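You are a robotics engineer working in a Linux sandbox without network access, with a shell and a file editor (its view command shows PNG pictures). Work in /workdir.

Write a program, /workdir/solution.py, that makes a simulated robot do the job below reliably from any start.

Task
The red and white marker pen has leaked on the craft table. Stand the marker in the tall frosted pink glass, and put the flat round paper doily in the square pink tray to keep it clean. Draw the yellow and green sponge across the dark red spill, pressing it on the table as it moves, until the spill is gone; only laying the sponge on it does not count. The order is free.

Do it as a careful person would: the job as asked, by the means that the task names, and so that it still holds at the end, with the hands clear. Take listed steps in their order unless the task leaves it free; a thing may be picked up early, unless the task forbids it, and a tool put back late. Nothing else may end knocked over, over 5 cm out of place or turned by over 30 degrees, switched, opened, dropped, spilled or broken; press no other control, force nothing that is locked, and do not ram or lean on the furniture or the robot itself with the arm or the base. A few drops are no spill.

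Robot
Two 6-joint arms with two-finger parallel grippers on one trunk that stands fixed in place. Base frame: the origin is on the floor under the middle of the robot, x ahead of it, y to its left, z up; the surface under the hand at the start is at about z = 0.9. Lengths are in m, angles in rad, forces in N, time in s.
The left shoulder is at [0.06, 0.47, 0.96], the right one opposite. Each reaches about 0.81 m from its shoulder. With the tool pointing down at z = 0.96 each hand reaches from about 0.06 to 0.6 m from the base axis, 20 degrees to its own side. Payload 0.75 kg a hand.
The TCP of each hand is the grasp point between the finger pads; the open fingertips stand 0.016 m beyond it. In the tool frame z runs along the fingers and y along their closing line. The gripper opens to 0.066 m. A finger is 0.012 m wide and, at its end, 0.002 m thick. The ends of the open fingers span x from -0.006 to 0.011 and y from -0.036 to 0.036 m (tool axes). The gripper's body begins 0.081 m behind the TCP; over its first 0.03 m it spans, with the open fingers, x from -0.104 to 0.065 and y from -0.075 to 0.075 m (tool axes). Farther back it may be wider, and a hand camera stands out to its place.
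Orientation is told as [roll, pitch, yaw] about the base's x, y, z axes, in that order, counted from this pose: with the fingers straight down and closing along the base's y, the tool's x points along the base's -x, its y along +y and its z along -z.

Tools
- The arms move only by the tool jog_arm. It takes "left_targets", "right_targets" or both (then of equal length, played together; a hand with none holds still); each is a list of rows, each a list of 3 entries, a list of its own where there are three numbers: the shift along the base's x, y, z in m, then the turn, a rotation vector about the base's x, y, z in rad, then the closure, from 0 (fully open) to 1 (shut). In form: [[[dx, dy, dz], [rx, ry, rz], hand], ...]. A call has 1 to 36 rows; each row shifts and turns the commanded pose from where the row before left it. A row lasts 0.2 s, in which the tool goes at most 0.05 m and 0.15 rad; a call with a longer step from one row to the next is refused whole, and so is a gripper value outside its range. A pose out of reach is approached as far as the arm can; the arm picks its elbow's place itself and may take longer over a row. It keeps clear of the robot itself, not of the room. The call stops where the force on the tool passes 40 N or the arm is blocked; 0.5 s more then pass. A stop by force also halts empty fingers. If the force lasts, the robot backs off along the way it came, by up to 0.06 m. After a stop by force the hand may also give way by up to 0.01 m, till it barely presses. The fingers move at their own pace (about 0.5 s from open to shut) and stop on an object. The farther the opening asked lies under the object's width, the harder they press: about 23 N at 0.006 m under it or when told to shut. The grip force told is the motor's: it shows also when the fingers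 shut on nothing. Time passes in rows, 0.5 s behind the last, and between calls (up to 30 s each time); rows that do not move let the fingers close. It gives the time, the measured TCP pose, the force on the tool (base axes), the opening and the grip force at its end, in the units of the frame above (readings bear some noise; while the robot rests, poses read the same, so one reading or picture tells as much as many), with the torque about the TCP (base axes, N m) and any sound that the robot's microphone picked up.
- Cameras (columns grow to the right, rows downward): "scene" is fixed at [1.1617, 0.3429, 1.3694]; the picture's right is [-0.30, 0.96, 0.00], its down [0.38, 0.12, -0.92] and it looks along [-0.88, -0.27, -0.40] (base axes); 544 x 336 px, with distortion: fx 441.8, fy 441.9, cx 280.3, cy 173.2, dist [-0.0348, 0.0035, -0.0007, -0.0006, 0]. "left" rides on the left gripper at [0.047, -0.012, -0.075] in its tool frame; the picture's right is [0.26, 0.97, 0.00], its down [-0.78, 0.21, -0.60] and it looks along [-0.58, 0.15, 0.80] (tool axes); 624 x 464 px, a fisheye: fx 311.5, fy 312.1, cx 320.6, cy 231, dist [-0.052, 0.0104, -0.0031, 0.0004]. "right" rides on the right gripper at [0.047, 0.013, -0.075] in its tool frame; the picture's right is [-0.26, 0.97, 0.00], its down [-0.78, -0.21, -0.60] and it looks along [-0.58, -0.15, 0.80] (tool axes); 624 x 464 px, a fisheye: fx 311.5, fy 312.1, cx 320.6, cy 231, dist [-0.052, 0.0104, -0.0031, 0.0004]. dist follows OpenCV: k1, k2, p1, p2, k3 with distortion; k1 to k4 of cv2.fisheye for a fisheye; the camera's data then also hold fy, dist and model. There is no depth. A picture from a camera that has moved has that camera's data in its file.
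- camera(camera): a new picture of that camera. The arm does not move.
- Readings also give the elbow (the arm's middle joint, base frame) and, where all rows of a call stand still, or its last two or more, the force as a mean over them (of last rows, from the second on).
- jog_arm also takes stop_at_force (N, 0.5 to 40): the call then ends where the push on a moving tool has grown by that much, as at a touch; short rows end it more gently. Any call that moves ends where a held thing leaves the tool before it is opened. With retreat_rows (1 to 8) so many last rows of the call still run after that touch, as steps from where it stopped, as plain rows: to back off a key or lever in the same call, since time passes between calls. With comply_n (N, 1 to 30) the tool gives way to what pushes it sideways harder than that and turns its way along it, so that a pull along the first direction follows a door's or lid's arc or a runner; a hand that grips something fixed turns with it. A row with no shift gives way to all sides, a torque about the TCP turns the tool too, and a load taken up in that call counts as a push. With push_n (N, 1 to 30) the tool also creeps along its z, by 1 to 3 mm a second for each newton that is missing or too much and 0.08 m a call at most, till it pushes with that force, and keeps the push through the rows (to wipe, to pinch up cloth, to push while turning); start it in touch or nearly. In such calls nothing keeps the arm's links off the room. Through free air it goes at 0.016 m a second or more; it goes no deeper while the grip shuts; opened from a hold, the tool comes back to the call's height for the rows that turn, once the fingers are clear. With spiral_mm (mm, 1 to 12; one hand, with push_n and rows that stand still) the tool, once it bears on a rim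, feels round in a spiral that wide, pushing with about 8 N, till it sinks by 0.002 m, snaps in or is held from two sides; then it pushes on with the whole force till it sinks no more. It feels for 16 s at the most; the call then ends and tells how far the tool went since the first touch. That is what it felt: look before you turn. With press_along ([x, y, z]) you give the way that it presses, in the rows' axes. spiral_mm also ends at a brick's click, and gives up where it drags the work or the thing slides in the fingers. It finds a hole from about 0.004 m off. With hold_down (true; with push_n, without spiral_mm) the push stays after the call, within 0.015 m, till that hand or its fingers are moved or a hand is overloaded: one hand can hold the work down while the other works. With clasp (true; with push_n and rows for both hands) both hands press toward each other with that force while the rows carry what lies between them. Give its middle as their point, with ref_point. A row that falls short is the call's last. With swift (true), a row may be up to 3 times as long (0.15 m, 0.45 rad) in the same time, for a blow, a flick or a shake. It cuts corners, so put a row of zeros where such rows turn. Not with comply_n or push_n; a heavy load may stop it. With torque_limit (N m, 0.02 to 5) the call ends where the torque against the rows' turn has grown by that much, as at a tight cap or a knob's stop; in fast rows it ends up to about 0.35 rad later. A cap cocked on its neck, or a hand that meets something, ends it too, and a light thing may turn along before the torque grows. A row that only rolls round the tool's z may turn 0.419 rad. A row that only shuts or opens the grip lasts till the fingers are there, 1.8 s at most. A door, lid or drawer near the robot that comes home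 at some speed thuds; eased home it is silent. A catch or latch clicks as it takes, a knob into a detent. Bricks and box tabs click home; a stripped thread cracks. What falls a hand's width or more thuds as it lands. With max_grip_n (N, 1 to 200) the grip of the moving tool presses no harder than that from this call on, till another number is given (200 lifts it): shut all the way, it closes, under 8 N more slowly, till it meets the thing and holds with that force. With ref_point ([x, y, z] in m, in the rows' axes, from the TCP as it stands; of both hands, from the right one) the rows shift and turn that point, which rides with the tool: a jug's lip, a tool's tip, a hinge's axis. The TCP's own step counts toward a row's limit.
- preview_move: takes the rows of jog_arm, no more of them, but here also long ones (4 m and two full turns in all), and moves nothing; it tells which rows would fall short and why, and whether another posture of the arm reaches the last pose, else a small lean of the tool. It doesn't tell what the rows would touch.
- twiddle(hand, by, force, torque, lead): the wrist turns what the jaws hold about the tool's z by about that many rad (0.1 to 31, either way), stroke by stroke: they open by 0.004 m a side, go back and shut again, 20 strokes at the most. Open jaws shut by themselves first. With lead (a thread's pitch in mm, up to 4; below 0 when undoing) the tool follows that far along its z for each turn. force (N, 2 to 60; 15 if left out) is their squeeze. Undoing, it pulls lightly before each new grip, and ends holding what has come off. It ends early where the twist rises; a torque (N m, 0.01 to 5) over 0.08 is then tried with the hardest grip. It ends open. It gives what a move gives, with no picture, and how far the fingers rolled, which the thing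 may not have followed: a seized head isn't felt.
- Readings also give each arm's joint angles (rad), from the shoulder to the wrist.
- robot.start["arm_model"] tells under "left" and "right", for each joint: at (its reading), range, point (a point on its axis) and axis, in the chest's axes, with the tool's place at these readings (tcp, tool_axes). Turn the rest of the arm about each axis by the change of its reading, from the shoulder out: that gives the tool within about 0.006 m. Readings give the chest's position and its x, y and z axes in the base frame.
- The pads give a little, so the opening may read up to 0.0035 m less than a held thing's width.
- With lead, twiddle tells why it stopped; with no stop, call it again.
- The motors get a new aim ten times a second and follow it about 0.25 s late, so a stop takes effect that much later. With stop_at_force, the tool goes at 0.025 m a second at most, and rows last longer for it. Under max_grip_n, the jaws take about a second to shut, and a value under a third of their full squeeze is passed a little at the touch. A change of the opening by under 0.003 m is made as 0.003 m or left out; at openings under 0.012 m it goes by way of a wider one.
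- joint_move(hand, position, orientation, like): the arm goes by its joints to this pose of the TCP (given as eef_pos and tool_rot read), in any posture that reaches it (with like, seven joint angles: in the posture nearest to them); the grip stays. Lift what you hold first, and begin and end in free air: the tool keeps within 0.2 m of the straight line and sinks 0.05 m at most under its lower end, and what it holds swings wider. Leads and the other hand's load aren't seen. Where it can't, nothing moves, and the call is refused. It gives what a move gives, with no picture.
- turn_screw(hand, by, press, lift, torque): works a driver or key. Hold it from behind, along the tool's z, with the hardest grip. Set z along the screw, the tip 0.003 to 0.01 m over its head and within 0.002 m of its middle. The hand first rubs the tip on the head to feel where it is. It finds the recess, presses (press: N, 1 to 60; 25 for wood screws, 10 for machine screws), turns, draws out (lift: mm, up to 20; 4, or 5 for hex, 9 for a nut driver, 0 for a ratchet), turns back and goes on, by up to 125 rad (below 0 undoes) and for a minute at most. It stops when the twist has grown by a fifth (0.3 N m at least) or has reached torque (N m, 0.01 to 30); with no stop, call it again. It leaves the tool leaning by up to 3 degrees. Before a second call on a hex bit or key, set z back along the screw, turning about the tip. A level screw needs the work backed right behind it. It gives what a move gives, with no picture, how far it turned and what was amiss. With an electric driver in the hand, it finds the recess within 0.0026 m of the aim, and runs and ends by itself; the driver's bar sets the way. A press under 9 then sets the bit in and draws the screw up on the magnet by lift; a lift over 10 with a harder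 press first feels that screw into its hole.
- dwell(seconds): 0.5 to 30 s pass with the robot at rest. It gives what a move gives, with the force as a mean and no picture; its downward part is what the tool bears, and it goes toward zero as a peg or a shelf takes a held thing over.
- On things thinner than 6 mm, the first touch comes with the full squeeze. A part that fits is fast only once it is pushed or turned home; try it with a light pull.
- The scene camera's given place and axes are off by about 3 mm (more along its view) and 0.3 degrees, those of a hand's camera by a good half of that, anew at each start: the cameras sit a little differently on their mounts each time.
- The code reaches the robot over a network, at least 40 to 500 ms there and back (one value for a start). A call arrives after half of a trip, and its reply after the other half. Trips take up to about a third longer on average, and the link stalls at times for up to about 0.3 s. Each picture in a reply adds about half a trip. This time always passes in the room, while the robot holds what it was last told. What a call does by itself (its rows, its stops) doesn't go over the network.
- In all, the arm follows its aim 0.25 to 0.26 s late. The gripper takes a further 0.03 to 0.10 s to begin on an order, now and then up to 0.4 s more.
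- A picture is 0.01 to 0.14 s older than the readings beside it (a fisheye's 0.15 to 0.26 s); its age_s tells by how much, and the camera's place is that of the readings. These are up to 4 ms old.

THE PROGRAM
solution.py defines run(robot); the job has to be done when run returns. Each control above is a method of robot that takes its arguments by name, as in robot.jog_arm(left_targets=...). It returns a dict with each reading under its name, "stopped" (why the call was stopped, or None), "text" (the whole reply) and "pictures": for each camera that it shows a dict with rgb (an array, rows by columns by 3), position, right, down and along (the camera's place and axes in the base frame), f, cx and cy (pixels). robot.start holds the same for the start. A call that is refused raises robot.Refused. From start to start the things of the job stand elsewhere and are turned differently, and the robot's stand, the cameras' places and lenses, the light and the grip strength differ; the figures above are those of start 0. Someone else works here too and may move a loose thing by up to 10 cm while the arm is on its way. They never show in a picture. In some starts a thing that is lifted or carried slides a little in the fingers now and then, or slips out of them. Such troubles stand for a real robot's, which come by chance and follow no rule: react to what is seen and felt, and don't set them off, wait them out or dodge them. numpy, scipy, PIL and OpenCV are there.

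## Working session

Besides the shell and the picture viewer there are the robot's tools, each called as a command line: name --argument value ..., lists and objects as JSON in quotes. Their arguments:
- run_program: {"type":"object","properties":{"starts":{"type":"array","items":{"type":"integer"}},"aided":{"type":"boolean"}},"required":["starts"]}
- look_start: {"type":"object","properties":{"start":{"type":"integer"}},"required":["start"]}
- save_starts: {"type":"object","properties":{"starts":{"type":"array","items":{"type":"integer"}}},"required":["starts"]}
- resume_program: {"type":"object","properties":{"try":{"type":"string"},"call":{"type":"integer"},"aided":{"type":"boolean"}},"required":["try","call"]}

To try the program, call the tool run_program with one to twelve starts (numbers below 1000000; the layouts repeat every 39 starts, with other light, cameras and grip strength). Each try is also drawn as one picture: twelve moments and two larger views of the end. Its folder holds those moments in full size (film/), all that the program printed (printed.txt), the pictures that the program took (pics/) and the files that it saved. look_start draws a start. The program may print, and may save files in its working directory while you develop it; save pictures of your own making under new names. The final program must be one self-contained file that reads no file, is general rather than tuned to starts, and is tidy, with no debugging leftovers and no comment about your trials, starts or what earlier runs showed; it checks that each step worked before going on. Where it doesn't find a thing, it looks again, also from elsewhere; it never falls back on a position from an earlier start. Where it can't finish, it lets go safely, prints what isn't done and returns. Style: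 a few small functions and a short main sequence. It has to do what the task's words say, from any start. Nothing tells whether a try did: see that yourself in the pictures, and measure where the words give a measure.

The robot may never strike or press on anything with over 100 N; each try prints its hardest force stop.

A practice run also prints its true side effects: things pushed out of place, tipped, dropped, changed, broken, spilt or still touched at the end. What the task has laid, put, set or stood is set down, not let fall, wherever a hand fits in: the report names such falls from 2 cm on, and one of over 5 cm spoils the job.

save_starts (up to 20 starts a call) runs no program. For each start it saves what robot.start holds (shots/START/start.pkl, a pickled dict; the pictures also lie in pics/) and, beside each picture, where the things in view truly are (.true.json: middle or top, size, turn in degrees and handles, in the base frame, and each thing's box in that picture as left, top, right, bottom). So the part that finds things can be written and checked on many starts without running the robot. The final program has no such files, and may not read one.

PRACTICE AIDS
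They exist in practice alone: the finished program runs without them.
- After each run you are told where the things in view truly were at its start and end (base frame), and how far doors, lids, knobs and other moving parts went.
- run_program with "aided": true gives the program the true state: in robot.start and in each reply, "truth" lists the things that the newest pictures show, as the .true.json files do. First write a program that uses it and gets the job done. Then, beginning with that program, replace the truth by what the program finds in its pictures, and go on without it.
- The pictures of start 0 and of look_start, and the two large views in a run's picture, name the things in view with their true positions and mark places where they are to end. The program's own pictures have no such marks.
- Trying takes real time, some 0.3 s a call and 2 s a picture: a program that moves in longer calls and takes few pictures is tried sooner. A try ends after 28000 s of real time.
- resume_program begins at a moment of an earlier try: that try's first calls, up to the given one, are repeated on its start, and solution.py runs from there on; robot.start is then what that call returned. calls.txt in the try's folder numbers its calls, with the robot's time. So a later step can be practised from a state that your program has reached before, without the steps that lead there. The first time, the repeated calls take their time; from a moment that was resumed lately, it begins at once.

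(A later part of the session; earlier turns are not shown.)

run_program --starts '[42,57,60,67,75,45]' --aided true

```text
start 42: the program ran to its end; ended at 792 s after 569 calls; force stops 0; side effects: none; picture: runs/022_start42/film.png
truly, at the start (base frame, m): marker pen middle [0.342, -0.314, 0.909], turned -150.0 degrees; pink tumbler top [0.427, -0.43, 0.909], turned 78.0 degrees; flat paper doily middle [0.38, -0.001, 0.9], its own corners [[0.428, 0.069, 0.9], [0.31, 0.048, 0.9], [0.331, -0.07, 0.904], [0.449, -0.049, 0.9]], 100% lying open; doily tray middle [0.424, 0.119, 0.911], turned -145.0 degrees; sponge middle [0.337, -0.089, 0.917]; frosted glass middle [0.427, -0.43, 0.958], turned 78.0 degrees; hanging ribbon middle [0.582, -0.507, 0.921], its own corners [[0.48, -0.442, 0.9], [0.504, -0.412, 0.9], [0.532, -0.547, 0.9], [0.495, -0.538, 0.9]], 54% lying open
truly, at the end (base frame, m): marker pen middle [0.423, -0.432, 0.976], turned -150.0 degrees; pink tumbler top [0.427, -0.43, 0.909], turned 78.0 degrees; flat paper doily middle [0.311, -0.39, 0.9], its own corners [[0.325, -0.306, 0.9], [0.228, -0.377, 0.9], [0.298, -0.474, 0.904], [0.395, -0.404, 0.9]], 100% lying open; doily tray middle [0.408, 0.055, 0.911], turned -146.0 degrees; sponge middle [0.311, -0.488, 0.917]; frosted glass middle [0.427, -0.43, 0.958], turned 78.0 degrees; hanging ribbon middle [0.582, -0.507, 0.921], its own corners [[0.48, -0.442, 0.9], [0.504, -0.412, 0.9], [0.532, -0.547, 0.9], [0.495, -0.538, 0.9]], 54% lying open
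Could not stand the marker in the glass: the right arm stopped: stopped in row 4 (right hand): the held thing left the tool; the commanded pose is now the measured one
Could not put the doily in the tray: the doily could not be slid to the table's edge
Could not put the doily in the tray: the doily was not found
Could not put the doily in the tray: the doily was not found
Could not put the doily in the tray: the doily was not found
NOT DONE: put the doily in the tray
Could not wipe up the spill: there is no way to draw the sponge to the spill
Could not wipe up the spill: there is no way to draw the sponge to the spill
Could not wipe up the spill: there is no way to draw the sponge to the spill
Could not wipe up the spill: there is no way to draw the sponge to the spill
NOT DONE: wipe up the spill
Could not put the tray and the sponge back: there is no way to draw the sponge along
Could not put the tray and the sponge back: there is no way to draw the sponge along
Could not put the tray and the sponge back: there is no way to draw the sponge along
Could not put the tray and the sponge back: there is no way to draw the sponge along
NOT DONE: put the tray and the sponge back

start 57: the program ran to its end; ended at 635 s after 387 calls; force stops 0; side effects: none; picture: runs/022_start57/film.png
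truly, at the start (base frame, m): marker pen middle [0.441, -0.152, 0.909], turned -176.0 degrees; pink tumbler top [0.388, -0.348, 0.909], turned 26.0 degrees; flat paper doily middle [0.38, 0.099, 0.9], its own corners [[0.43, 0.168, 0.9], [0.311, 0.149, 0.9], [0.331, 0.03, 0.9], [0.449, 0.05, 0.9]], 100% lying open; doily tray middle [0.352, 0.207, 0.911], turned 124.0 degrees; sponge middle [0.314, -0.131, 0.916]; frosted glass middle [0.388, -0.348, 0.958], turned 26.0 degrees; hanging ribbon middle [0.582, -0.407, 0.921], its own corners [[0.48, -0.342, 0.9], [0.504, -0.312, 0.9], [0.532, -0.447, 0.9], [0.495, -0.438, 0.9]], 54% lying open
truly, at the end (base frame, m): marker pen middle [0.388, -0.348, 0.976], turned -42.0 degrees; pink tumbler top [0.388, -0.348, 0.909], turned 26.0 degrees; flat paper doily middle [0.35, 0.201, 0.904], its own corners [[0.376, 0.282, 0.904], [0.269, 0.228, 0.904], [0.323, 0.121, 0.904], [0.43, 0.175, 0.904]], 100% lying open; doily tray middle [0.351, 0.204, 0.911], turned 123.0 degrees; sponge middle [0.31, -0.125, 0.916]; frosted glass middle [0.388, -0.348, 0.958], turned 26.0 degrees; hanging ribbon middle [0.582, -0.407, 0.921], its own corners [[0.48, -0.342, 0.9], [0.504, -0.312, 0.9], [0.532, -0.447, 0.9], [0.495, -0.438, 0.9]], 54% lying open

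start 60: the program ran to its end; ended at 871 s after 547 calls; force stops 0; side effects: none; picture: runs/022_start60/film.png
truly, at the start (base frame, m): marker pen middle [0.302, -0.25, 0.909], turned 151.0 degrees; pink tumbler top [0.418, -0.267, 0.909], turned 66.0 degrees; flat paper doily middle [0.38, 0.099, 0.9], its own corners [[0.428, 0.169, 0.9], [0.31, 0.148, 0.9], [0.332, 0.03, 0.9], [0.45, 0.051, 0.9]], 100% lying open; doily tray middle [0.355, 0.183, 0.911], turned 15.0 degrees; sponge middle [0.271, -0.085, 0.916]; frosted glass middle [0.418, -0.267, 0.958], turned 66.0 degrees; hanging ribbon middle [0.582, -0.407, 0.921], its own corners [[0.48, -0.342, 0.9], [0.504, -0.312, 0.9], [0.532, -0.447, 0.9], [0.495, -0.438, 0.9]], 54% lying open
truly, at the end (base frame, m): marker pen middle [0.304, -0.254, 0.91], turned 155.0 degrees; pink tumbler top [0.418, -0.267, 0.909], turned 66.0 degrees; flat paper doily middle [0.341, 0.178, 0.904], its own corners [[0.371, 0.258, 0.904], [0.262, 0.207, 0.906], [0.312, 0.098, 0.904], [0.421, 0.148, 0.904]], 100% lying open; doily tray middle [0.346, 0.18, 0.911], turned 14.0 degrees; sponge middle [0.266, -0.086, 0.916]; frosted glass middle [0.418, -0.267, 0.958], turned 66.0 degrees; hanging ribbon middle [0.582, -0.407, 0.921], its own corners [[0.48, -0.342, 0.9], [0.504, -0.312, 0.9], [0.532, -0.447, 0.9], [0.495, -0.438, 0.9]], 54% lying open
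Could not stand the marker in the glass: the marker does not hold still in the fingers
Could not stand the marker in the glass: the marker does not hold still in the fingers
Could not stand the marker in the glass: the right arm stopped: stopped in row 4 (right hand): the held thing left the tool; the commanded pose is now the measured one
Could not stand the marker in the glass: the marker does not hold still in the fingers
NOT DONE: stand the marker in the glass

start 67: the program ran to its end; ended at 566 s after 452 calls; force stops 0; side effects: none; picture: runs/022_start67/film.png
truly, at the start (base frame, m): marker pen middle [0.352, 0.013, 0.909], turned 127.0 degrees; pink tumbler top [0.364, -0.227, 0.909], turned -168.0 degrees; flat paper doily middle [0.38, 0.3, 0.9], its own corners [[0.428, 0.37, 0.9], [0.31, 0.348, 0.9], [0.332, 0.23, 0.9], [0.45, 0.251, 0.9]], 100% lying open; doily tray middle [0.412, 0.425, 0.911], turned 162.0 degrees; sponge middle [0.304, 0.162, 0.916]; frosted glass middle [0.364, -0.227, 0.958], turned -168.0 degrees; hanging ribbon middle [0.582, -0.207, 0.921], its own corners [[0.48, -0.142, 0.9], [0.504, -0.112, 0.9], [0.532, -0.247, 0.9], [0.496, -0.238, 0.9]], 54% lying open; pinched doily middle [0.712, 0.341, 0.917], its own corners [[0.684, 0.369, 0.951], [0.755, 0.372, 0.906], [0.765, 0.361, 0.913], [0.672, 0.371, 0.942]], 31% lying open
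truly, at the end (base frame, m): marker pen middle [0.361, -0.228, 0.976], turned 34.0 degrees; pink tumbler top [0.364, -0.227, 0.909], turned -168.0 degrees; flat paper doily middle [0.41, 0.42, 0.904], its own corners [[0.392, 0.503, 0.904], [0.326, 0.403, 0.905], [0.427, 0.337, 0.904], [0.493, 0.438, 0.904]], 100% lying open; doily tray middle [0.413, 0.423, 0.911], turned 162.0 degrees; sponge middle [0.297, 0.167, 0.916]; frosted glass middle [0.364, -0.227, 0.958], turned -168.0 degrees
Could not stand the marker in the glass: the marker is not seen in the hand
Could not stand the marker in the glass: the marker is not seen in the hand

start 75: the program ran to its end; ended at 893 s after 646 calls; force stops 0; side effects: none; picture: runs/022_start75/film.png
truly, at the start (base frame, m): marker pen middle [0.336, 0.014, 0.909], turned 136.0 degrees; pink tumbler top [0.303, -0.219, 0.909], turned 41.0 degrees; flat paper doily middle [0.38, 0.299, 0.9], its own corners [[0.428, 0.369, 0.9], [0.31, 0.348, 0.9], [0.331, 0.23, 0.9], [0.45, 0.251, 0.901]], 100% lying open; doily tray middle [0.409, 0.386, 0.911], turned 158.0 degrees; sponge middle [0.306, 0.182, 0.916]; frosted glass middle [0.303, -0.219, 0.958], turned 41.0 degrees; hanging ribbon middle [0.582, -0.207, 0.921], its own corners [[0.481, -0.142, 0.9], [0.504, -0.112, 0.9], [0.532, -0.247, 0.9], [0.496, -0.238, 0.9]], 54% lying open
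truly, at the end (base frame, m): marker pen middle [0.298, -0.219, 0.976], turned -27.0 degrees; pink tumbler top [0.303, -0.219, 0.909], turned 41.0 degrees; flat paper doily middle [0.409, 0.378, 0.905], its own corners [[0.326, 0.395, 0.904], [0.391, 0.295, 0.907], [0.492, 0.36, 0.904], [0.426, 0.461, 0.904]], 100% lying open; doily tray middle [0.409, 0.385, 0.911], turned 158.0 degrees; sponge middle [0.298, 0.187, 0.916]; frosted glass middle [0.303, -0.219, 0.958], turned 41.0 degrees
Could not stand the marker in the glass: the marker does not stand in the glass
Could not stand the marker in the glass: the marker was not found
Could not stand the marker in the glass: the marker was not found
Could not stand the marker in the glass: the marker was not found
NOT DONE: stand the marker in the glass

start 45: the program ran to its end; ended at 628 s after 404 calls; force stops 0; side effects: none; picture: runs/022_start45/film.png
truly, at the start (base frame, m): marker pen middle [0.365, -0.165, 0.909], turned -173.0 degrees; pink tumbler top [0.344, -0.266, 0.909], turned 105.0 degrees; flat paper doily middle [0.379, 0.1, 0.9], its own corners [[0.428, 0.169, 0.9], [0.31, 0.149, 0.9], [0.33, 0.031, 0.9], [0.449, 0.051, 0.9]], 100% lying open; doily tray middle [0.467, 0.212, 0.911], turned 64.0 degrees; sponge middle [0.269, -0.028, 0.916]; frosted glass middle [0.344, -0.266, 0.958], turned 105.0 degrees; hanging ribbon middle [0.582, -0.407, 0.921], its own corners [[0.481, -0.342, 0.9], [0.504, -0.312, 0.9], [0.532, -0.447, 0.9], [0.496, -0.438, 0.9]], 54% lying open
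truly, at the end (base frame, m): marker pen middle [0.34, -0.269, 0.976], turned -37.0 degrees; pink tumbler top [0.344, -0.266, 0.909], turned 105.0 degrees; flat paper doily middle [0.465, 0.202, 0.904], its own corners [[0.484, 0.285, 0.904], [0.382, 0.22, 0.904], [0.447, 0.119, 0.904], [0.548, 0.184, 0.904]], 100% lying open; doily tray middle [0.469, 0.204, 0.911], turned 64.0 degrees; sponge middle [0.266, -0.03, 0.916]; frosted glass middle [0.344, -0.266, 0.958], turned 105.0 degrees; hanging ribbon middle [0.582, -0.407, 0.921], its own corners [[0.481, -0.342, 0.9], [0.504, -0.312, 0.9], [0.532, -0.447, 0.9], [0.496, -0.438, 0.9]], 54% lying open
Could not stand the marker in the glass: the right arm stopped: stopped in row 3 (right hand): the held thing left the tool; the commanded pose is now the measured one
Could not stand the marker in the glass: the marker does not stand in the glass
```

```bash
cd /workdir; cat > sq.sh <<'E'
#!/bin/bash
# sq.sh run from to : compact log by call number
f=$(ls -d runs/$1 | tail -1)/moves.txt
grep -v "MOVED wooden\|MOVED pink tum" $f | awk -v a=$2 -v b=$3 '{ if ($1 ~ /^[0-9]+$/) n=$1; if (n>=a && n<=b) print }' | sed 's/; the commanded pose is now the measured one//; s/stopped in row//; s/ t=[0-9.]*//; s/  */ /g; s/\[ /[/g; s/, / /g' | grep -E "${4:-.}" | cut -c1-${5:-135}
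E
chmod +x sq.sh; echo 60; ./sq.sh 022_start60 57 135; 
```

```text
60
57 r 6 [0.3994 -0.2748 1.1533] [0.01 0. -1. ] F [-13.0 -8.1 -11.8] w 0.066 0.0 
58 r 2 [0.4006 -0.2732 1.1538] [0.01 0. -1. ] F [-14.1 -9.3 -12.8] w 0.066 0.1 
59 camera right
60 r 7 [0.4116 -0.3002 1.1698] [-0.01 0.09 -1. ] F [0.1 0.7 -5.5] w 0.066 0.1 
61 r 2 [0.4116 -0.3003 1.1701] [-0.01 0.09 -1. ] F [5.9 3.3 0.2] w 0.066 0.1 
62 camera right
 # fit glass 2 0.13 fit 0.29 [0.414 -0.27 ] 0 true [0.418 -0.267 0.958] 66.0 0
63 r 6 [0.3188 -0.2326 1.105 ] [-0.13 -0.16 -0.98] F [13.6 12.2 7.8] w 0.066 0.2 
64 r 2 [0.3183 -0.2326 1.1043] [-0.13 -0.16 -0.98] F [13.2 11.4 7.9] w 0.066 0.1 
65 camera right
 # fit marker 1 0.13 fit 0.76 [0.299 -0.255] 152 true [0.302 -0.25 0.909] 151.0 0
66 r 4 [0.318 -0.2327 1.1045] [-0.13 -0.16 -0.98] F [9.6 7.5 2.6] w 0.045 0.1 
 # best 0.7 [0.25 -0.2293 0.9222] [0.39 -0.2 -0.9 ]
67 r 12 [0.2242 -0.2166 1.0838] [0.4 -0.24 -0.89] F [4.6 13.2 6.7] w 0.045 0.0 
68 r 3 [0.2254 -0.22 0.9877] [0.4 -0.18 -0.9 ] F [-1.3 0.1 5.7] w 0.045 0.2 
69 r 2 [0.2259 -0.2199 0.9861] [0.4 -0.18 -0.9 ] F [-1.5 0.4 5.9] w 0.045 0.1 
70 camera right
 # fit marker 1 0 fit 0.62 [0.306 -0.259] 152 true [0.302 -0.25 0.909] 151.0 0
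 # fit marker 1 0.05 fit 0.67 [0.309 -0.26 ] 152 true [0.302 -0.25 0.909] 151.0 0
71 r 3 [0.228 -0.2189 1.0816] [0.39 -0.2 -0.9 ] F [0.2 2.7 -6.8] w 0.045 0.1 
72 r 12 [0.3192 -0.2341 1.1092] [-0.17 -0.12 -0.98] F [-11.4 -10.0 -9.4] w 0.045 0.0 
73 r 2 [0.3195 -0.2337 1.1092] [-0.18 -0.12 -0.98] F [-11.1 -9.6 -9.0] w 0.045 0.1 
74 camera right
 # fit marker 1 0.13 fit 0.77 [0.299 -0.254] 152 true [0.302 -0.25 0.909] 151.0 0
 # best 0.7 [0.2502 -0.2285 0.9222] [0.38 -0.2 -0.9 ]
75 r 12 [0.229 -0.2152 1.0751] [0.38 -0.23 -0.9 ] F [4.4 13.8 5.6] w 0.045 0.2 
76 r 3 [0.2247 -0.2183 0.9846] [0.39 -0.18 -0.9 ] F [-1.3 1.5 5.7] w 0.045 0.1 
77 r 2 [0.2256 -0.2183 0.9834] [0.4 -0.18 -0.9 ] F [0.3 -0.3 5.0] w 0.045 0.0 
78 camera right
 # fit marker 1 0 fit 0.62 [0.306 -0.259] 152 true [0.302 -0.25 0.909] 151.0 0
 # fit marker 1 0.05 fit 0.67 [0.309 -0.26 ] 152 true [0.302 -0.25 0.909] 151.0 0
79 r 3 [0.2488 -0.2289 0.9491] [0.38 -0.21 -0.9 ] F [-1.3 1.7 6.0] w 0.045 0.1 
80 r 1 [0.25 -0.2282 0.9472] [0.38 -0.21 -0.9 ] F [-1.5 1.0 5.3] w 0.045 0.1 
81 r 3 [0.25 -0.2284 0.9227] [0.39 -0.2 -0.9 ] F [-0.9 1.8 6.2] w 0.045 0.0 
82 r 4 [0.2508 -0.2293 0.9222] [0.39 -0.21 -0.9 ] F [-2.1 -3.5 5.0] w 0.019 32.9 
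83 r 4 [0.2509 -0.2312 0.9698] [0.37 -0.24 -0.9 ] F [0.1 2.1 -9.0] w 0.019 32.9 
84 r 2 [0.2509 -0.231 0.9707] [0.37 -0.24 -0.9 ] F [0.3 1.8 -9.5] w 0.019 33.7 
85 camera right
 # pen 0.86 -0.1 -0.0 mid [0.298 -0.2565 0.9631] [0.88 -0.47 0.1 ] true [0.302 -0.253 0.958] 154.0 3
 # best 1.15 [0.4038 -0.2608 1.035 ] [0.69 -0.63 -0.35]
86 r 6 [0.2517 -0.2271 1.2 ] [0.38 -0.21 -0.9 ] F [-3.9 -10.5 -11.4] w 0.019 33.2 
87 r 26 [0.4052 -0.318 1.1838] [0.68 -0.64 -0.36] F [-1.6 1.2 5.4] w 0.0187 32.6 
88 r 1 [0.4071 -0.3181 1.1605] [0.69 -0.63 -0.34] F [-0.3 1.2 5.2] w 0.0187 33.1 
89 r 2 [0.4073 -0.3182 1.1597] [0.69 -0.63 -0.34] F [-0.7 0.9 3.7] w 0.0187 33.4 
90 camera right
 # fit glass 1 0 fit 0.30 [0.409 -0.272] 0 true [0.418 -0.267 0.958] 66.0 0
 # fit glass 1 0.05 fit 0.30 [0.409 -0.272] 0 true [0.418 -0.267 0.958] 66.0 0
91 r 3 [0.4004 -0.2652 1.147 ] [0.7 -0.64 -0.33] F [-6.2 -11.4 -3.8] w 0.0187 33.2 
92 r 1 [0.3999 -0.2628 1.1498] [0.69 -0.63 -0.34] F [-6.1 -12.7 -4.9] w 0.0187 32.4 
93 r 2 [0.3999 -0.2626 1.15 ] [0.69 -0.63 -0.35] F [-6.4 -12.4 -5.2] w 0.0187 33.0 
94 camera right
 # pen 0.86 1.27 -0.008 mid [0.4428 -0.3019 1.1422] [0.72 -0.66 -0.2 ] true [0.418 -0.273 1.101] 138.0 96
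95 r 2 [0.4001 -0.2608 1.1771] [0.69 -0.63 -0.35] F [-4.5 -10.6 -7.0] w 0.0187 33.1 
96 r 13 [0.4111 -0.2668 1.1485] [-0.14 0.07 -0.99] F [18.7 9.5 10.6] w 0.0185 32.7 
97 r 1 [0.405 -0.2688 1.1555] [-0.12 0.11 -0.99] F [20.5 10.1 13.9] w 0.0185 33.3 
98 r 2 [0.4049 -0.2689 1.1554] [-0.12 0.11 -0.99] F [18.7 9.7 12.6] w 0.0185 33.4 
99 camera right
 # pen 0.95 0.0 0.002 mid [0.3683 -0.2354 1.1266] [-0.71 0.65 -0.29] true [0.375 -0.237 1.128] -42.0 21
100 r 2 [0.3955 -0.274 1.1928] [-0.09 0.12 -0.99] F [-17.4 -7.1 -17.5] w 0.0185 33.1 
101 r 12 [0.4013 -0.2563 1.1428] [0.65 -0.61 -0.45] F [9.1 14.0 3.5] w 0.0185 33.4 
102 r 1 [0.3991 -0.2631 1.1546] [0.67 -0.6 -0.43] F [7.8 14.7 3.5] w 0.0185 32.6 
103 r 2 [0.399 -0.2634 1.1549] [0.67 -0.6 -0.43] F [7.5 13.9 4.4] w 0.0185 32.6 
104 camera right
 # pen 0.86 1.22 -0.007 mid [0.4417 -0.3018 1.1392] [0.7 -0.63 -0.34] true [0.413 -0.27 1.104] 132.0 91
105 r 2 [0.3991 -0.2634 1.1823] [0.67 -0.6 -0.43] F [-0.3 -0.3 -7.2] w 0.0185 33.1 
106 r 11 [0.4068 -0.2735 1.1656] [-0.08 0.05 -1. ] F [9.9 6.4 9.8] w 0.0185 32.8 
107 r 1 [0.4075 -0.2674 1.1483] [-0.1 0.07 -0.99] F [15.8 8.5 9.0] w 0.0185 33.4 
108 r 1 [0.4053 -0.2684 1.1547] [-0.09 0.07 -0.99] F [6.7 2.6 -1.1] w 0.0185 32.9 
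109 r 1 [0.4054 -0.2693 1.1585] [-0.07 0.07 -1. ] F [12.7 5.6 6.1] w 0.0185 33.3 
110 r 2 [0.4054 -0.2692 1.1596] [-0.06 0.07 -1. ] F [8.5 2.8 0.5] w 0.0185 33.0 
111 camera right
 # pen 0.94 0.0 0.003 mid [0.3697 -0.2362 1.1274] [-0.69 0.63 -0.35] true [0.377 -0.238 1.129] -42.0 24
112 r 2 [0.3962 -0.2745 1.1957] [-0.04 0.08 -1. ] F [-16.8 -9.8 -16.9] w 0.0185 32.8 
113 r 25 [0.2515 -0.226 1.0566] [0.36 -0.24 -0.9 ] F [6.1 14.0 4.0] w 0.0182 33.7 
114 r 3 [0.2477 -0.2326 0.9614] [0.4 -0.18 -0.9 ] F [0.4 0.3 5.1] w 0.0182 33.3 
115 r 4 [0.2505 -0.2284 0.9223] [0.39 -0.2 -0.9 ] F [-0.8 1.7 6.0] w 0.0182 33.1 
116 r 4 [0.2505 -0.2282 0.9218] [0.39 -0.2 -0.9 ] F [1.5 3.7 -0.1] w 0.0432 0.0 
117 r 4 [0.2295 -0.2193 0.9642] [0.38 -0.24 -0.89] F [1.3 1.4 -8.7] w 0.0432 0.0 
118 r 4 [0.2282 -0.2185 0.9657] [0.38 -0.23 -0.9 ] F [2.4 3.6 -6.9] w 0.066 0.1 
119 r 4 [0.2274 -0.2156 1.119 ] [0.38 -0.23 -0.89] F [-0.5 -0.8 -6.8] w 0.066 0.0 
120 r 7 [0.2804 -0.4503 1.2091] [-0.01 0.02 -1. ] F [-8.8 0.6 -12.8] w 0.066 0.1 
121 r 6 [0.4026 -0.2769 1.1511] [-0.02 0.01 -1. ] F [-14.1 -8.2 -13.1] w 0.066 0.1 
122 r 2 [0.4041 -0.2752 1.1508] [-0.01 0. -1. ] F [-14.9 -8.8 -13.1] w 0.066 0.1 
123 camera right
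124 r 7 [0.4074 -0.3031 1.1684] [-0. 0.09 -1. ] F [9.7 4.1 1.7] w 0.066 0.1 
125 r 2 [0.4069 -0.3035 1.1688] [-0. 0.09 -1. ] F [12.0 5.5 4.6] w 0.066 0.1 
126 camera right
 # fit glass 2 0.13 fit 0.29 [0.413 -0.269] 0 true [0.418 -0.267 0.958] 66.0 0
127 r 6 [0.3185 -0.2322 1.1089] [-0.12 -0.15 -0.98] F [8.3 8.1 6.0] w 0.066 0.0 
128 r 2 [0.318 -0.2322 1.1089] [-0.12 -0.15 -0.98] F [7.2 4.9 4.7] w 0.066 0.0 
129 camera right
 # fit marker 1 0.13 fit 0.77 [0.298 -0.255] 153 true [0.301 -0.252 0.909] 152.0 18
130 r 4 [0.3173 -0.2327 1.1084] [-0.12 -0.15 -0.98] F [6.1 4.3 4.4] w 0.045 0.0 
 # best 0.7 [0.2496 -0.2303 0.9222] [0.39 -0.2 -0.9 ]
131 r 12 [0.2238 -0.2173 1.0817] [0.39 -0.23 -0.89] F [3.9 13.1 5.0] w 0.045 0.1 
132 r 3 [0.2249 -0.2214 0.9857] [0.4 -0.18 -0.9 ] F [-1.0 -0.2 4.8] w 0.045 0.1 
133 r 2 [0.2252 -0.2219 0.9844] [0.4 -0.18 -0.9 ] F [-1.5 0.4 6.5] w 0.045 0.1 
134 camera right
 # fit marker 1 0 fit 0.62 [0.306 -0.26 ] 153 true [0.301 -0.252 0.909] 152.0 18
 # fit marker 1 0.05 fit 0.67 [0.309 -0.261] 153 true [0.301 -0.252 0.909] 152.0 18
135 r 3 [0.226 -0.219 1.0815] [0.39 -0.21 -0.9 ] F [2.3 2.8 -6.3] w 0.045 0.0 
```

```bash
cd /workdir; for s in 67 75 45 42; do echo == $s; ./sq.sh 022_start$s 60 ${n:-230} "# (pen|top|best)|left the|MOVED|fit (glass|marker) . 0.13" 125 | head -17;  done; grep -B1 -E "# (pen|top)" runs/022_start{67,75,45}/moves.txt | grep camera | sed 's/runs.022_start//; s/.moves.txt-/:/; s/ camera right//' | paste -sd' '
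```

```text
== 67
 # fit glass 2 0.13 fit 0.30 [0.36 -0.226] 0 true [0.364 -0.227 0.958] -168.0 0
 # fit marker 1 0.13 fit 0.70 [0.347 0.015] 124 true [0.352 0.013 0.909] 127.0 0
 # best 0.75 [0.3776 -0.0307 0.9222] [-0.24 0.36 -0.9 ]
 # pen 0.51 0.68 -0.014 mid [0.3577 -0.0069 0.9223] [-0.45 0.62 -0.64] true [0.351 0.013 0.947] 124.0 5
 # fit glass 2 0.13 fit 0.30 [0.36 -0.226] 0 true [0.364 -0.227 0.958] -168.0 0
 # fit marker 1 0.13 fit 0.70 [0.346 0.015] 121 true [0.352 0.013 0.909] 125.0 0
 # best 0.75 [0.3744 -0.0318 0.9222] [-0.23 0.37 -0.9 ]
 # MOVED marker pen [0.352 0.013 0.909] [0.391 0.014 0.909] 125.0 118.0
 # MOVED marker pen [0.391 0.014 0.909] [0.44 0.014 0.91] 118.0 105.0
 # fit marker 1 0.13 fit 0.70 [0.433 0.017] 109 true [0.44 0.014 0.91] 105.0 72
 # best 0.67 [0.4511 -0.0361 0.9224] [-0.17 0.5 -0.85]
 # pen 0.6 -0.16 0.002 mid [0.4327 0.0184 0.9602] [-0.31 0.94 0.15] true [0.439 0.015 0.953] 108.0 76
 # fit glass 2 0.13 fit 0.30 [0.36 -0.226] 0 true [0.364 -0.227 0.958] -168.0 0
 # fit marker 1 0.13 fit 0.71 [0.432 0.018] 111 true [0.439 0.015 0.91] 108.0 72
 # best 0.64 [0.4526 -0.0348 0.9224] [-0.22 0.56 -0.8 ]
 # pen 0.6 -0.11 -0.0 mid [0.4311 0.0167 0.956 ] [-0.36 0.93 0.1 ] true [0.436 0.013 0.951] 112.0 68
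 # best 1.15 [0.3504 -0.22 1.0359] [0.73 -0.44 -0.52]
== 75
 # fit glass 2 0.13 fit 0.25 [0.302 -0.215] 0 true [0.303 -0.219 0.958] 41.0 0
 # fit marker 1 0.13 fit 0.72 [0.332 0.015] 138 true [0.336 0.014 0.909] 136.0 0
 # best 0.54 [0.3725 -0.0212 0.9222] [-0.32 0.29 -0.9 ]
 # pen 0.95 0.0 0.002 mid [0.3284 0.0157 0.9565] [-0.75 0.67 0. ] true [0.335 0.013 0.957] 136.0 3
 # best 1.15 [0.2882 -0.21 1.0403] [0.85 -0.3 -0.43]
 # pen 0.97 0.01 0.001 mid [0.2995 -0.2188 1.0981] [0.01 -0. -1. ] true [0.301 -0.22 1.098] 65.0 90
 # MOVED marker pen [0.298 -0.22 0.985] [0.298 -0.219 0.976] 70.0 -27.0
 # top standing marker 2 fit 0.02 [0.298 -0.215] 0 true [0.298 -0.219 0.976] -27.0 90
 # top standing marker 2 fit 0.00 [0.298 -0.215] 0 true [0.298 -0.219 0.976] -27.0 90
 # fit glass 2 0.13 fit 0.26 [0.302 -0.215] 0 true [0.303 -0.219 0.958] 41.0 0
 # fit marker 1 0.13 fit 0.14 [0.264 -0.243] 395 true [0.298 -0.219 0.976] -27.0 90
 # fit marker 2 0.13 fit 0.06 [0.184 -0.345] 202 true [0.298 -0.219 0.976] -27.0 90
 # fit marker 3 0.13 fit -0.12 [0.326 -0.208] 339 true [0.298 -0.219 0.976] -27.0 90
 # fit marker 1 0.13 fit 0.10 [0.211 0.212] 269 true [0.298 -0.219 0.976] -27.0 90
 # fit marker 1 0.13 fit 0.09 [0.441 0.316] 78 true [0.298 -0.219 0.976] -27.0 90
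 # fit marker 2 0.13 fit 0.12 [0.195 0.343] 250 true [0.298 -0.219 0.976] -27.0 90
 # fit marker 3 0.13 fit 0.07 [0.167 0.371] 187 true [0.298 -0.219 0.976] -27.0 90
== 45
 # fit glass 2 0.13 fit 0.28 [0.345 -0.267] 0 true [0.344 -0.266 0.958] 105.0 0
 # fit marker 1 0.13 fit 0.78 [0.37 -0.167] -173 true [0.365 -0.165 0.909] -173.0 0
 # best 0.65 [0.3148 -0.1738 0.9224] [0.52 0.06 -0.85]
 # fit marker 1 0.13 fit 0.79 [0.369 -0.166] -173 true [0.365 -0.165 0.909] -173.0 0
 # best 0.66 [0.314 -0.173 0.9224] [0.52 0.06 -0.85]
86 r 3 [0.3141 -0.1757 0.9664] [0.51 0.03 -0.86] F [1.3 2.6 2.1] w 0.0 23.7 3 (right hand): the held thing left the tool 
 # fit glass 2 0.13 fit 0.27 [0.345 -0.267] 0 true [0.344 -0.266 0.958] 105.0 0
 # fit marker 1 0.13 fit 0.78 [0.369 -0.172] -173 true [0.365 -0.17 0.909] -173.0 0
 # best 0.63 [0.4208 -0.166 0.9205] [-0.15 -0.02 -0.99]
 # pen 0.95 -0.02 0.001 mid [0.3706 -0.1714 0.9576] [-0.99 -0.12 0.04] true [0.367 -0.169 0.957] -174.0 3
 # best 1.15 [0.3349 -0.2606 1.035 ] [0.85 -0.51 -0.13]
 # pen 0.86 -0.01 0.002 mid [0.3436 -0.268 1.0948] [0.01 -0. -1. ] true [0.341 -0.267 1.096] -21.0 91
 # MOVED marker pen [0.34 -0.268 0.985] [0.34 -0.269 0.976] -34.0 -37.0
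 # top standing marker 2 fit 0.33 [0.344 -0.27 ] 0 true [0.34 -0.269 0.976] -37.0 90
 # top standing marker 2 fit 0.69 [0.344 -0.27 ] 0 true [0.34 -0.269 0.976] -37.0 90
 # best 1.32 [0.4332 0.1197 0.9255] [0.13 -0.07 -0.99]
 # best 0.75 [0.3889 0.0919 0.916 ] [0. -0. -1.]
== 42
 # fit glass 2 0.13 fit 0.31 [0.425 -0.431] 0 true [0.427 -0.43 0.958] 78.0 0
 # fit marker 1 0.13 fit 0.80 [0.343 -0.315] -151 true [0.342 -0.314 0.909] -150.0 0
 # best 0.69 [0.2955 -0.3416 0.9222] [0.38 0.21 -0.9 ]
 # MOVED marker pen [0.342 -0.314 0.909] [0.335 -0.414 0.91] -150.0 -142.0
 # fit marker 1 0.13 fit 0.80 [0.334 -0.415] -141 true [0.335 -0.414 0.91] -142.0 90
 # best 0.66 [0.2919 -0.4483 0.9218] [0.27 0.21 -0.94]
 # fit marker 1 0.13 fit 0.81 [0.335 -0.414] -142 true [0.335 -0.414 0.91] -142.0 90
 # best 0.66 [0.2925 -0.4469 0.9218] [0.27 0.21 -0.94]
 # pen 0.91 0.0 0.002 mid [0.3355 -0.4116 0.9593] [0.79 0.61 -0.01] true [0.334 -0.413 0.961] -142.0 91
 # best 1.15 [0.4193 -0.4193 1.04 ] [0.39 -0.86 -0.34]
94 r 6 [0.2914 -0.448 1.0772] [0.25 0.23 -0.94] F [-1.4 1.7 -2.4] w 0.0 25.9 4 (right hand): the held thing left the tool 
 # fit glass 2 0.13 fit 0.31 [0.425 -0.431] 0 true [0.427 -0.43 0.958] 78.0 0
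 # fit marker 1 0.13 fit 0.82 [0.324 -0.417] -142 true [0.324 -0.417 0.91] -143.0 90
 # best 0.63 [0.281 -0.45 0.9218] [0.27 0.21 -0.94]
 # fit marker 1 0.13 fit 0.81 [0.324 -0.417] -142 true [0.324 -0.417 0.91] -143.0 90
 # best 0.64 [0.2818 -0.45 0.9218] [0.27 0.21 -0.94]
 # pen 0.9 0.0 0.002 mid [0.3234 -0.4162 0.9594] [0.79 0.61 -0.02] true [0.322 -0.417 0.961] -142.0 91
67:77 67:116 67:150 67:159 67:166 67:180 75:81 75:90 75:103 75:113 45:114 45:123 45:136 45:146
```

```bash
cd /workdir; ls; wc -l src/*.py; cat src/a_core.py
```

```text
ba.py
ba2.py
ba3.py
ba4.py
baT_0.pkl
baT_1.pkl
baT_12.pkl
baT_22.pkl
ba_0.pkl
ba_1.pkl
ba_12.pkl
ba_22.pkl
col.pkl
dev.py
emb.py
ev.py
fitbox.py
kin.py
lg.sh
mk.sh
mock.py
off.py
ov.py
pics
pk.py
pv.py
rg.sh
runs
shots
solution.py
sq.sh
src
src_v1
src_v2
start0
t.py
tilt.py
x1.py
xlib.py
  287 src/a_core.py
  156 src/b_find.py
  188 src/c_plan.py
  308 src/d_steps.py
  138 src/e_doily.py
   34 src/x_e1.py
   31 src/x_e2.py
   48 src/x_e3.py
   33 src/x_e4.py
    9 src/x_e5.py
   30 src/x_main.py
    9 src/x_survey.py
   12 src/y_emb.py
   55 src/z_log.py
 1338 total
"""Stand the marker in the glass, wipe up the spill, and lay the doily in the tray."""
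import itertools
from collections import namedtuple

import cv2
import numpy as np
from scipy import ndimage
from scipy.optimize import least_squares, minimize
from scipy.spatial.transform import Rotation

TABLE, PLATFORM = 0.9, 0.833  # heights of the table and of the board that bears the arms
UP = np.array([0.0, 0.0, 1.0])
SIDES = {"left": 1, "right": -1}
UPPER_ARM, FOREARM, HAND, ELBOW_BEND = 0.3058, 0.3, 0.2, 0.196
LOWEST, HIGHEST = np.array([(-2.9, 2.9), (-1.2, 1.15), (0.75, 2.8), (-2.8, 2.8), (0.25, 2.1), (-2.95, 2.95)]).T  # joints
FULL_OPENING, FINGERTIP = 0.066, 0.016


class Failed(Exception):
    """A step did not work; the text says why."""


# ---------------------------------------------------------------- geometry

def turn(x, y, z):
    return Rotation.from_rotvec([x, y, z]).as_matrix()


def toward(angle):
    return np.array([np.cos(angle), np.sin(angle), 0.0])


def bearing(vector):
    return np.arctan2(vector[1], vector[0])


def at_height(point, z):
    return np.array([point[0], point[1], z])


def attitude(heading, lean=0.0, roll=0.0):
    """Tool axes: fingers down, leaning their tips to the heading, rolled about themselves."""
    return turn(0, 0, heading) @ turn(0, np.pi - lean, 0) @ turn(0, 0, roll)


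def shoulder(side):
    return np.array([0.06, 0.47 * SIDES[side], 0.96])


def forward(side, q):
    """Position and axes of the tool at these joint angles."""
    upper = Rotation.from_euler("ZY", [q[0], q[1] + ELBOW_BEND]).as_matrix()
    fore = Rotation.from_euler("ZY", [q[0], q[1] + q[2]]).as_matrix()
    axes = fore @ Rotation.from_euler("ZYZ", q[3:]).as_matrix()
    return shoulder(side) + UPPER_ARM * upper[:, 2] + FOREARM * fore[:, 2] + HAND * axes[:, 2], axes


def inverse(side, position, axes, least_bend=0.0):
    """Joint angles that bring the tool to this pose, or as near as it gets with the elbow bent that much."""
    wrist = position - HAND * axes[:, 2] - shoulder(side)
    cosine = (wrist @ wrist - UPPER_ARM ** 2 - FOREARM ** 2) / (2 * UPPER_ARM * FOREARM)
    elbow = max(np.arccos(np.clip(cosine, -1, 1)), least_bend)
    lift = (np.arctan2(np.hypot(*wrist[:2]), wrist[2])
            - np.arctan2(FOREARM * np.sin(elbow), UPPER_ARM + FOREARM * np.cos(elbow)))
    fore = Rotation.from_euler("ZY", [bearing(wrist), lift + elbow]).as_matrix()
    hand = Rotation.from_matrix(fore.T @ axes).as_euler("ZYZ")
    return np.r_[bearing(wrist), lift - ELBOW_BEND, elbow + ELBOW_BEND, hand]


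def ease(side, position, axes):
    """How far this pose keeps from the arm's limits, in rad; below zero it is out of reach."""
    q = inverse(side, position, axes)
    return min(*(q - LOWEST), *(HIGHEST - q))


# ---------------------------------------------------------------- arms and cameras

class Arm:
    """One arm, moved in true coordinates once its errors are known."""

    def __init__(self, robot, side):
        self.robot, self.side, self.reading = robot, side, robot.start
        self.errors = np.zeros(12)  # six joint zeros, then the camera's shift and turn on its mount
        self.opening, self.parked = FULL_OPENING, False
        self.held, self.source = None, None  # the name of the thing in the hand, and the pose it was taken at
        self.load = []  # balls (x, y, z, radius) in the tool's axes that fill that thing

    def joints(self):
        axes = Rotation.from_euler("xyz", self.reading[self.side + "_tool_rot"]).as_matrix() @ attitude(0)
        return inverse(self.side, np.array(self.reading[self.side + "_eef_pos"]), axes)

    def pose(self):
        return forward(self.side, self.joints() + self.errors[:6])

    def width(self):
        return self.reading[self.side + "_grip_width"]

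    def holding(self):
        return self.width() > self.opening + 0.0006

    def play(self, rows):
        self.parked = False
        for first in range(0, len(rows), 36):
            targets = [[shift.tolist(), spin.tolist(), 1 - self.opening / FULL_OPENING]
                       for shift, spin in rows[first:first + 36]]
            self.reading = self.robot.jog_arm(**{self.side + "_targets": targets})
            if self.reading["stopped"]:
                raise Failed(f"the {self.side} arm stopped: {self.reading['stopped']}")

    def move(self, position, axes=None, step=0.04):
        """Go straight to a pose, turning the hand the way that its joints allow."""
        axes = self.pose()[1] if axes is None else axes
        first, last = self.joints(), inverse(self.side, np.array(position), axes, 0.55) - self.errors[:6]
        last = np.clip(last, LOWEST - 0.05, HIGHEST + 0.05)
        shift = forward(self.side, last)[0] - forward(self.side, first)[0]
        for count in itertools.count(int(np.linalg.norm(shift) / step) + 1):
            way = Rotation.from_matrix([forward(self.side, q)[1] for q in np.linspace(first, last, count + 1)])
            spins = way[1:] * way[:-1].inv()
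            if spins.magnitude().max() < 0.13:
                break
        self.play([(shift / count, spin) for spin in spins.as_rotvec()])

    def settle(self, position, axes=None, within=0.003, step=0.02):
        """Move, then correct what the soft joints have left over, unless the hand has come to bear on something."""
        axes = self.pose()[1] if axes is None else axes
        for _ in range(5):
            self.move(position, axes, step)
            if np.linalg.norm(self.pose()[0] - position) < within or self.reading[self.side + "_contact_force"][2] > 17:
                break

    def shift(self, by, step=0.02):
        self.move(self.pose()[0] + by, step=step)

    def rest(self, rows=2):
        self.play([(np.zeros(3), np.zeros(3))] * rows)

    def open(self, opening=FULL_OPENING):
        self.opening = opening
        self.rest(4)

    def take(self, name, points, radius):
        """Close the fingers on a thing, which balls of this radius round these points fill."""
        self.open(0)
        if not self.holding():
            raise Failed(f"the fingers missed the {name}")
        self.held, self.source = name, self.pose()
        self.load = [(*point, radius) for point in (np.array(points) - self.source[0]) @ self.source[1]]

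    def park(self):
        if not self.parked:
            self.move(at_height(self.pose()[0], max(self.pose()[0][2], 1.12)))
            self.move((0.28, 0.45 * SIDES[self.side], 1.2), attitude(0))
            self.parked = True

    def look(self):
        self.rest()
        return View(self, self.robot.camera(camera=self.side)["pictures"][self.side])


class View:
    """A picture of a hand's camera, placed by the arm's present calibration."""

    def __init__(self, arm, picture):
        self.arm, self.rgb, self.joints = arm, np.ascontiguousarray(picture["rgb"]), arm.joints()
        self.focal, self.middle = np.array([picture["f"], picture["fy"]]), np.array([picture["cx"], picture["cy"]])
        self.distortion = np.array(picture["dist"], float)
        position, axes = forward(arm.side, self.joints)
        told = np.array([picture["right"], picture["down"], picture["along"]]).T
        self.mount = axes.T @ (picture["position"] - position), Rotation.from_matrix(axes.T @ told).as_matrix()
        self.free, self.colours = self.unhidden(), None

    def pose(self, errors=None):
        errors = self.arm.errors if errors is None else errors
        position, axes = forward(self.arm.side, self.joints + errors[:6])
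        return position + axes @ (self.mount[0] + errors[6:9]), axes @ turn(*errors[9:]) @ self.mount[1]

    def pixels(self, points, errors=None):
        place, axes = self.pose(errors)
        local = (np.asarray(points) - place) @ axes
        radius = np.hypot(local[..., 0], local[..., 1]) + 1e-9
        angle = np.minimum(np.arctan2(radius, local[..., 2]), 1.5)
        bent = angle * np.polyval([*self.distortion[::-1], 1], angle ** 2)
        return local[..., :2] * (bent / radius)[..., None] * self.focal + self.middle

    def unhidden(self):
        """The part of the picture that lies within the lens and is covered neither by a finger nor by the load."""
        position, axes = forward(self.arm.side, self.joints + self.arm.errors[:6])
        free = np.zeros(self.rgb.shape[:2], np.uint8)
        cv2.circle(free, tuple(self.middle.astype(int).tolist()), int(self.focal[0]), 1, -1)
        for sign in (-1, 1):
            corners = np.array([(x, sign * (self.arm.width() / 2 + y), z)
                                for z, xs, ys in ((0.019, (-0.008, 0.013), (-0.002, 0.005)),
                                                  (-0.04, (-0.012, 0.022), (-0.003, 0.034)),
                                                  (-0.08, (-0.012, 0.022), (-0.003, 0.06)))
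                                for x in xs for y in ys])
            for a, b, c in itertools.combinations(corners, 3):
                rim = np.concatenate([np.linspace(p, q, 6) for p, q in ((a, b), (b, c), (c, a))])
                cv2.fillPoly(free, [self.pixels(position + rim @ axes.T).astype(np.int32)], 0)
        free |= cv2.erode((self.rgb[..., 0] > 160).astype(np.uint8), np.ones((7, 7)))  # the fingers are dark
        for *middle, radius in self.arm.load:
            size = self.focal[0] * radius / np.linalg.norm(middle - self.mount[0])
            cv2.circle(free, tuple(self.pixels(position + axes @ middle).astype(int).tolist()), int(size), 0, -1)
        return free

    def sample(self, image, points):
        """The image's values where these points (rows by columns by 3) show in it."""
        where = self.pixels(points).astype(np.float32)
        return cv2.remap(image, where[..., 0], where[..., 1], cv2.INTER_LINEAR)


def grid(low, high, pitch, z=TABLE):
    x, y = np.meshgrid(np.arange(low[0], high[0], pitch), np.arange(low[1], high[1], pitch), indexing="ij")
    return np.dstack([x, y, np.full_like(x, z)])


# ---------------------------------------------------------------- calibration

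def landmarks(view):
    """Marks on the table top: their places, descriptors and rays in the camera's axes."""
    points = grid((0.2, -0.75), (0.85, 0.75), 0.0013)
    place, axes = view.pose()
    grey = cv2.cvtColor(view.sample(view.rgb, points), cv2.COLOR_RGB2GRAY)
    near = np.sum((points - place) ** 2, axis=2) < place[2] - TABLE
    usable = cv2.erode((view.sample(view.free, points) & (grey > 70) & near).astype(np.uint8), np.ones((15, 15)))
    sift = cv2.SIFT_create(contrastThreshold=0.008, edgeThreshold=12)
    upright = {mark.pt: cv2.KeyPoint(*mark.pt, mark.size, 0, mark.response, mark.octave)
               for mark in sift.detect(grey, usable) if mark.size < 25}
    marks, descriptors = sift.compute(grey, list(upright.values()))
    spots = points[0, 0] + 0.0013 * np.array([(mark.pt[1], mark.pt[0], 0) for mark in marks]).reshape(-1, 3)
    return spots[:, :2], descriptors, (spots - place) @ axes


def shared_rays(one, other):
    """Pairs of rays to marks that both pictures show."""
    if min(len(one[0]), len(other[0])) < 10:
        return np.zeros((0, 2, 3))
    allowed = np.linalg.norm(one[0][:, None] - other[0], axis=2) < 0.1
    matches = cv2.BFMatcher().knnMatch(one[1], other[1], 2, allowed.astype(np.uint8))
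    pairs = np.array([(m[0].queryIdx, m[0].trainIdx) for m in matches
                      if len(m) == 2 and m[0].distance < min(0.8 * m[1].distance, 330)])
    if len(pairs) >= 10:
        fits = cv2.findHomography(one[0][pairs[:, 0]], other[0][pairs[:, 1]], cv2.RANSAC, 0.002)[1]
        pairs = pairs[fits[:, 0] > 0] if fits is not None else []
    if len(pairs) < 10:
        return np.zeros((0, 2, 3))
    pairs = pairs[::len(pairs) // 40 + 1]
    return np.stack([one[2][pairs[:, 0]], other[2][pairs[:, 1]]], axis=1)


def calibrate(arms, views):
    """Fit the arms' errors so that all pictures agree on the table; returns the misfit in pixels."""
    marks = [landmarks(view) for view in views]
    shared = {(i, j): shared_rays(marks[i], marks[j]) for i, j in itertools.combinations(range(len(views)), 2)}
    rays = np.concatenate(list(shared.values()))
    owners = np.repeat(list(shared), [len(pairs) for pairs in shared.values()], axis=0)
    spread = np.tile([0.014, 0.006, 0.006, 0.04, 0.04, 0.04, *[0.0012] * 3, *[0.003] * 3], len(arms))
    if len(rays) < 100:
        return np.inf

    def misfit(errors):
        poses = [view.pose(errors.reshape(-1, 12)[arms.index(view.arm)]) for view in views]
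        places, axes = (np.array(part)[owners] for part in zip(*poses))
        sight = np.einsum("nkij,nkj->nki", axes, rays)
        sight *= ((TABLE - places[..., 2]) / sight[..., 2])[..., None]
        blur = np.linalg.norm(sight, axis=2) ** 1.5 / np.sqrt(places[..., 2] - TABLE) / views[0].focal[0]
        return (np.diff(places + sight, axis=1)[:, 0, :2] / np.hypot(*blur.T)[:, None]).ravel()

    errors, weights = np.zeros(len(spread)), 1.0
    for tolerance in (20, 5, 2, 1, 1):
        weights = 0.3 / np.hypot(1, misfit(errors) / tolerance)
        errors = least_squares(lambda e: np.r_[weights * misfit(e), e / spread], errors, x_scale=spread).x
    for arm, own in zip(arms, errors.reshape(-1, 12)):
        arm.errors = own
    return np.median(np.abs(misfit(errors)))


def survey(arm, lower=0.0):
    """Pictures of this arm's half of the table, from postures that show up its errors."""
    sign, views = SIDES[arm.side], []
    for x, y, z, heading, lean in ((0.25, 0.40, 1.20, 0.0, 0.0), (0.43, 0.42, 1.17, 0.0, 0.2),
                                   (0.40, 0.33, 1.15, -1.7, -0.3), (0.40, 0.17, 1.13, -0.3, 0.25),
                                   (0.27, 0.10, 1.14, 0.0, 0.0), (0.37, 0.04, 1.10, -1.2, 0.35),
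                                   (0.36, 0.17, 1.17, 1.2, -0.5), (0.33, 0.28, 1.19, 1.5, -1.1)):
        arm.move((x, sign * y, z - lower), attitude(sign * heading, lean))
        views.append(arm.look())
    arm.park()
    return views
```

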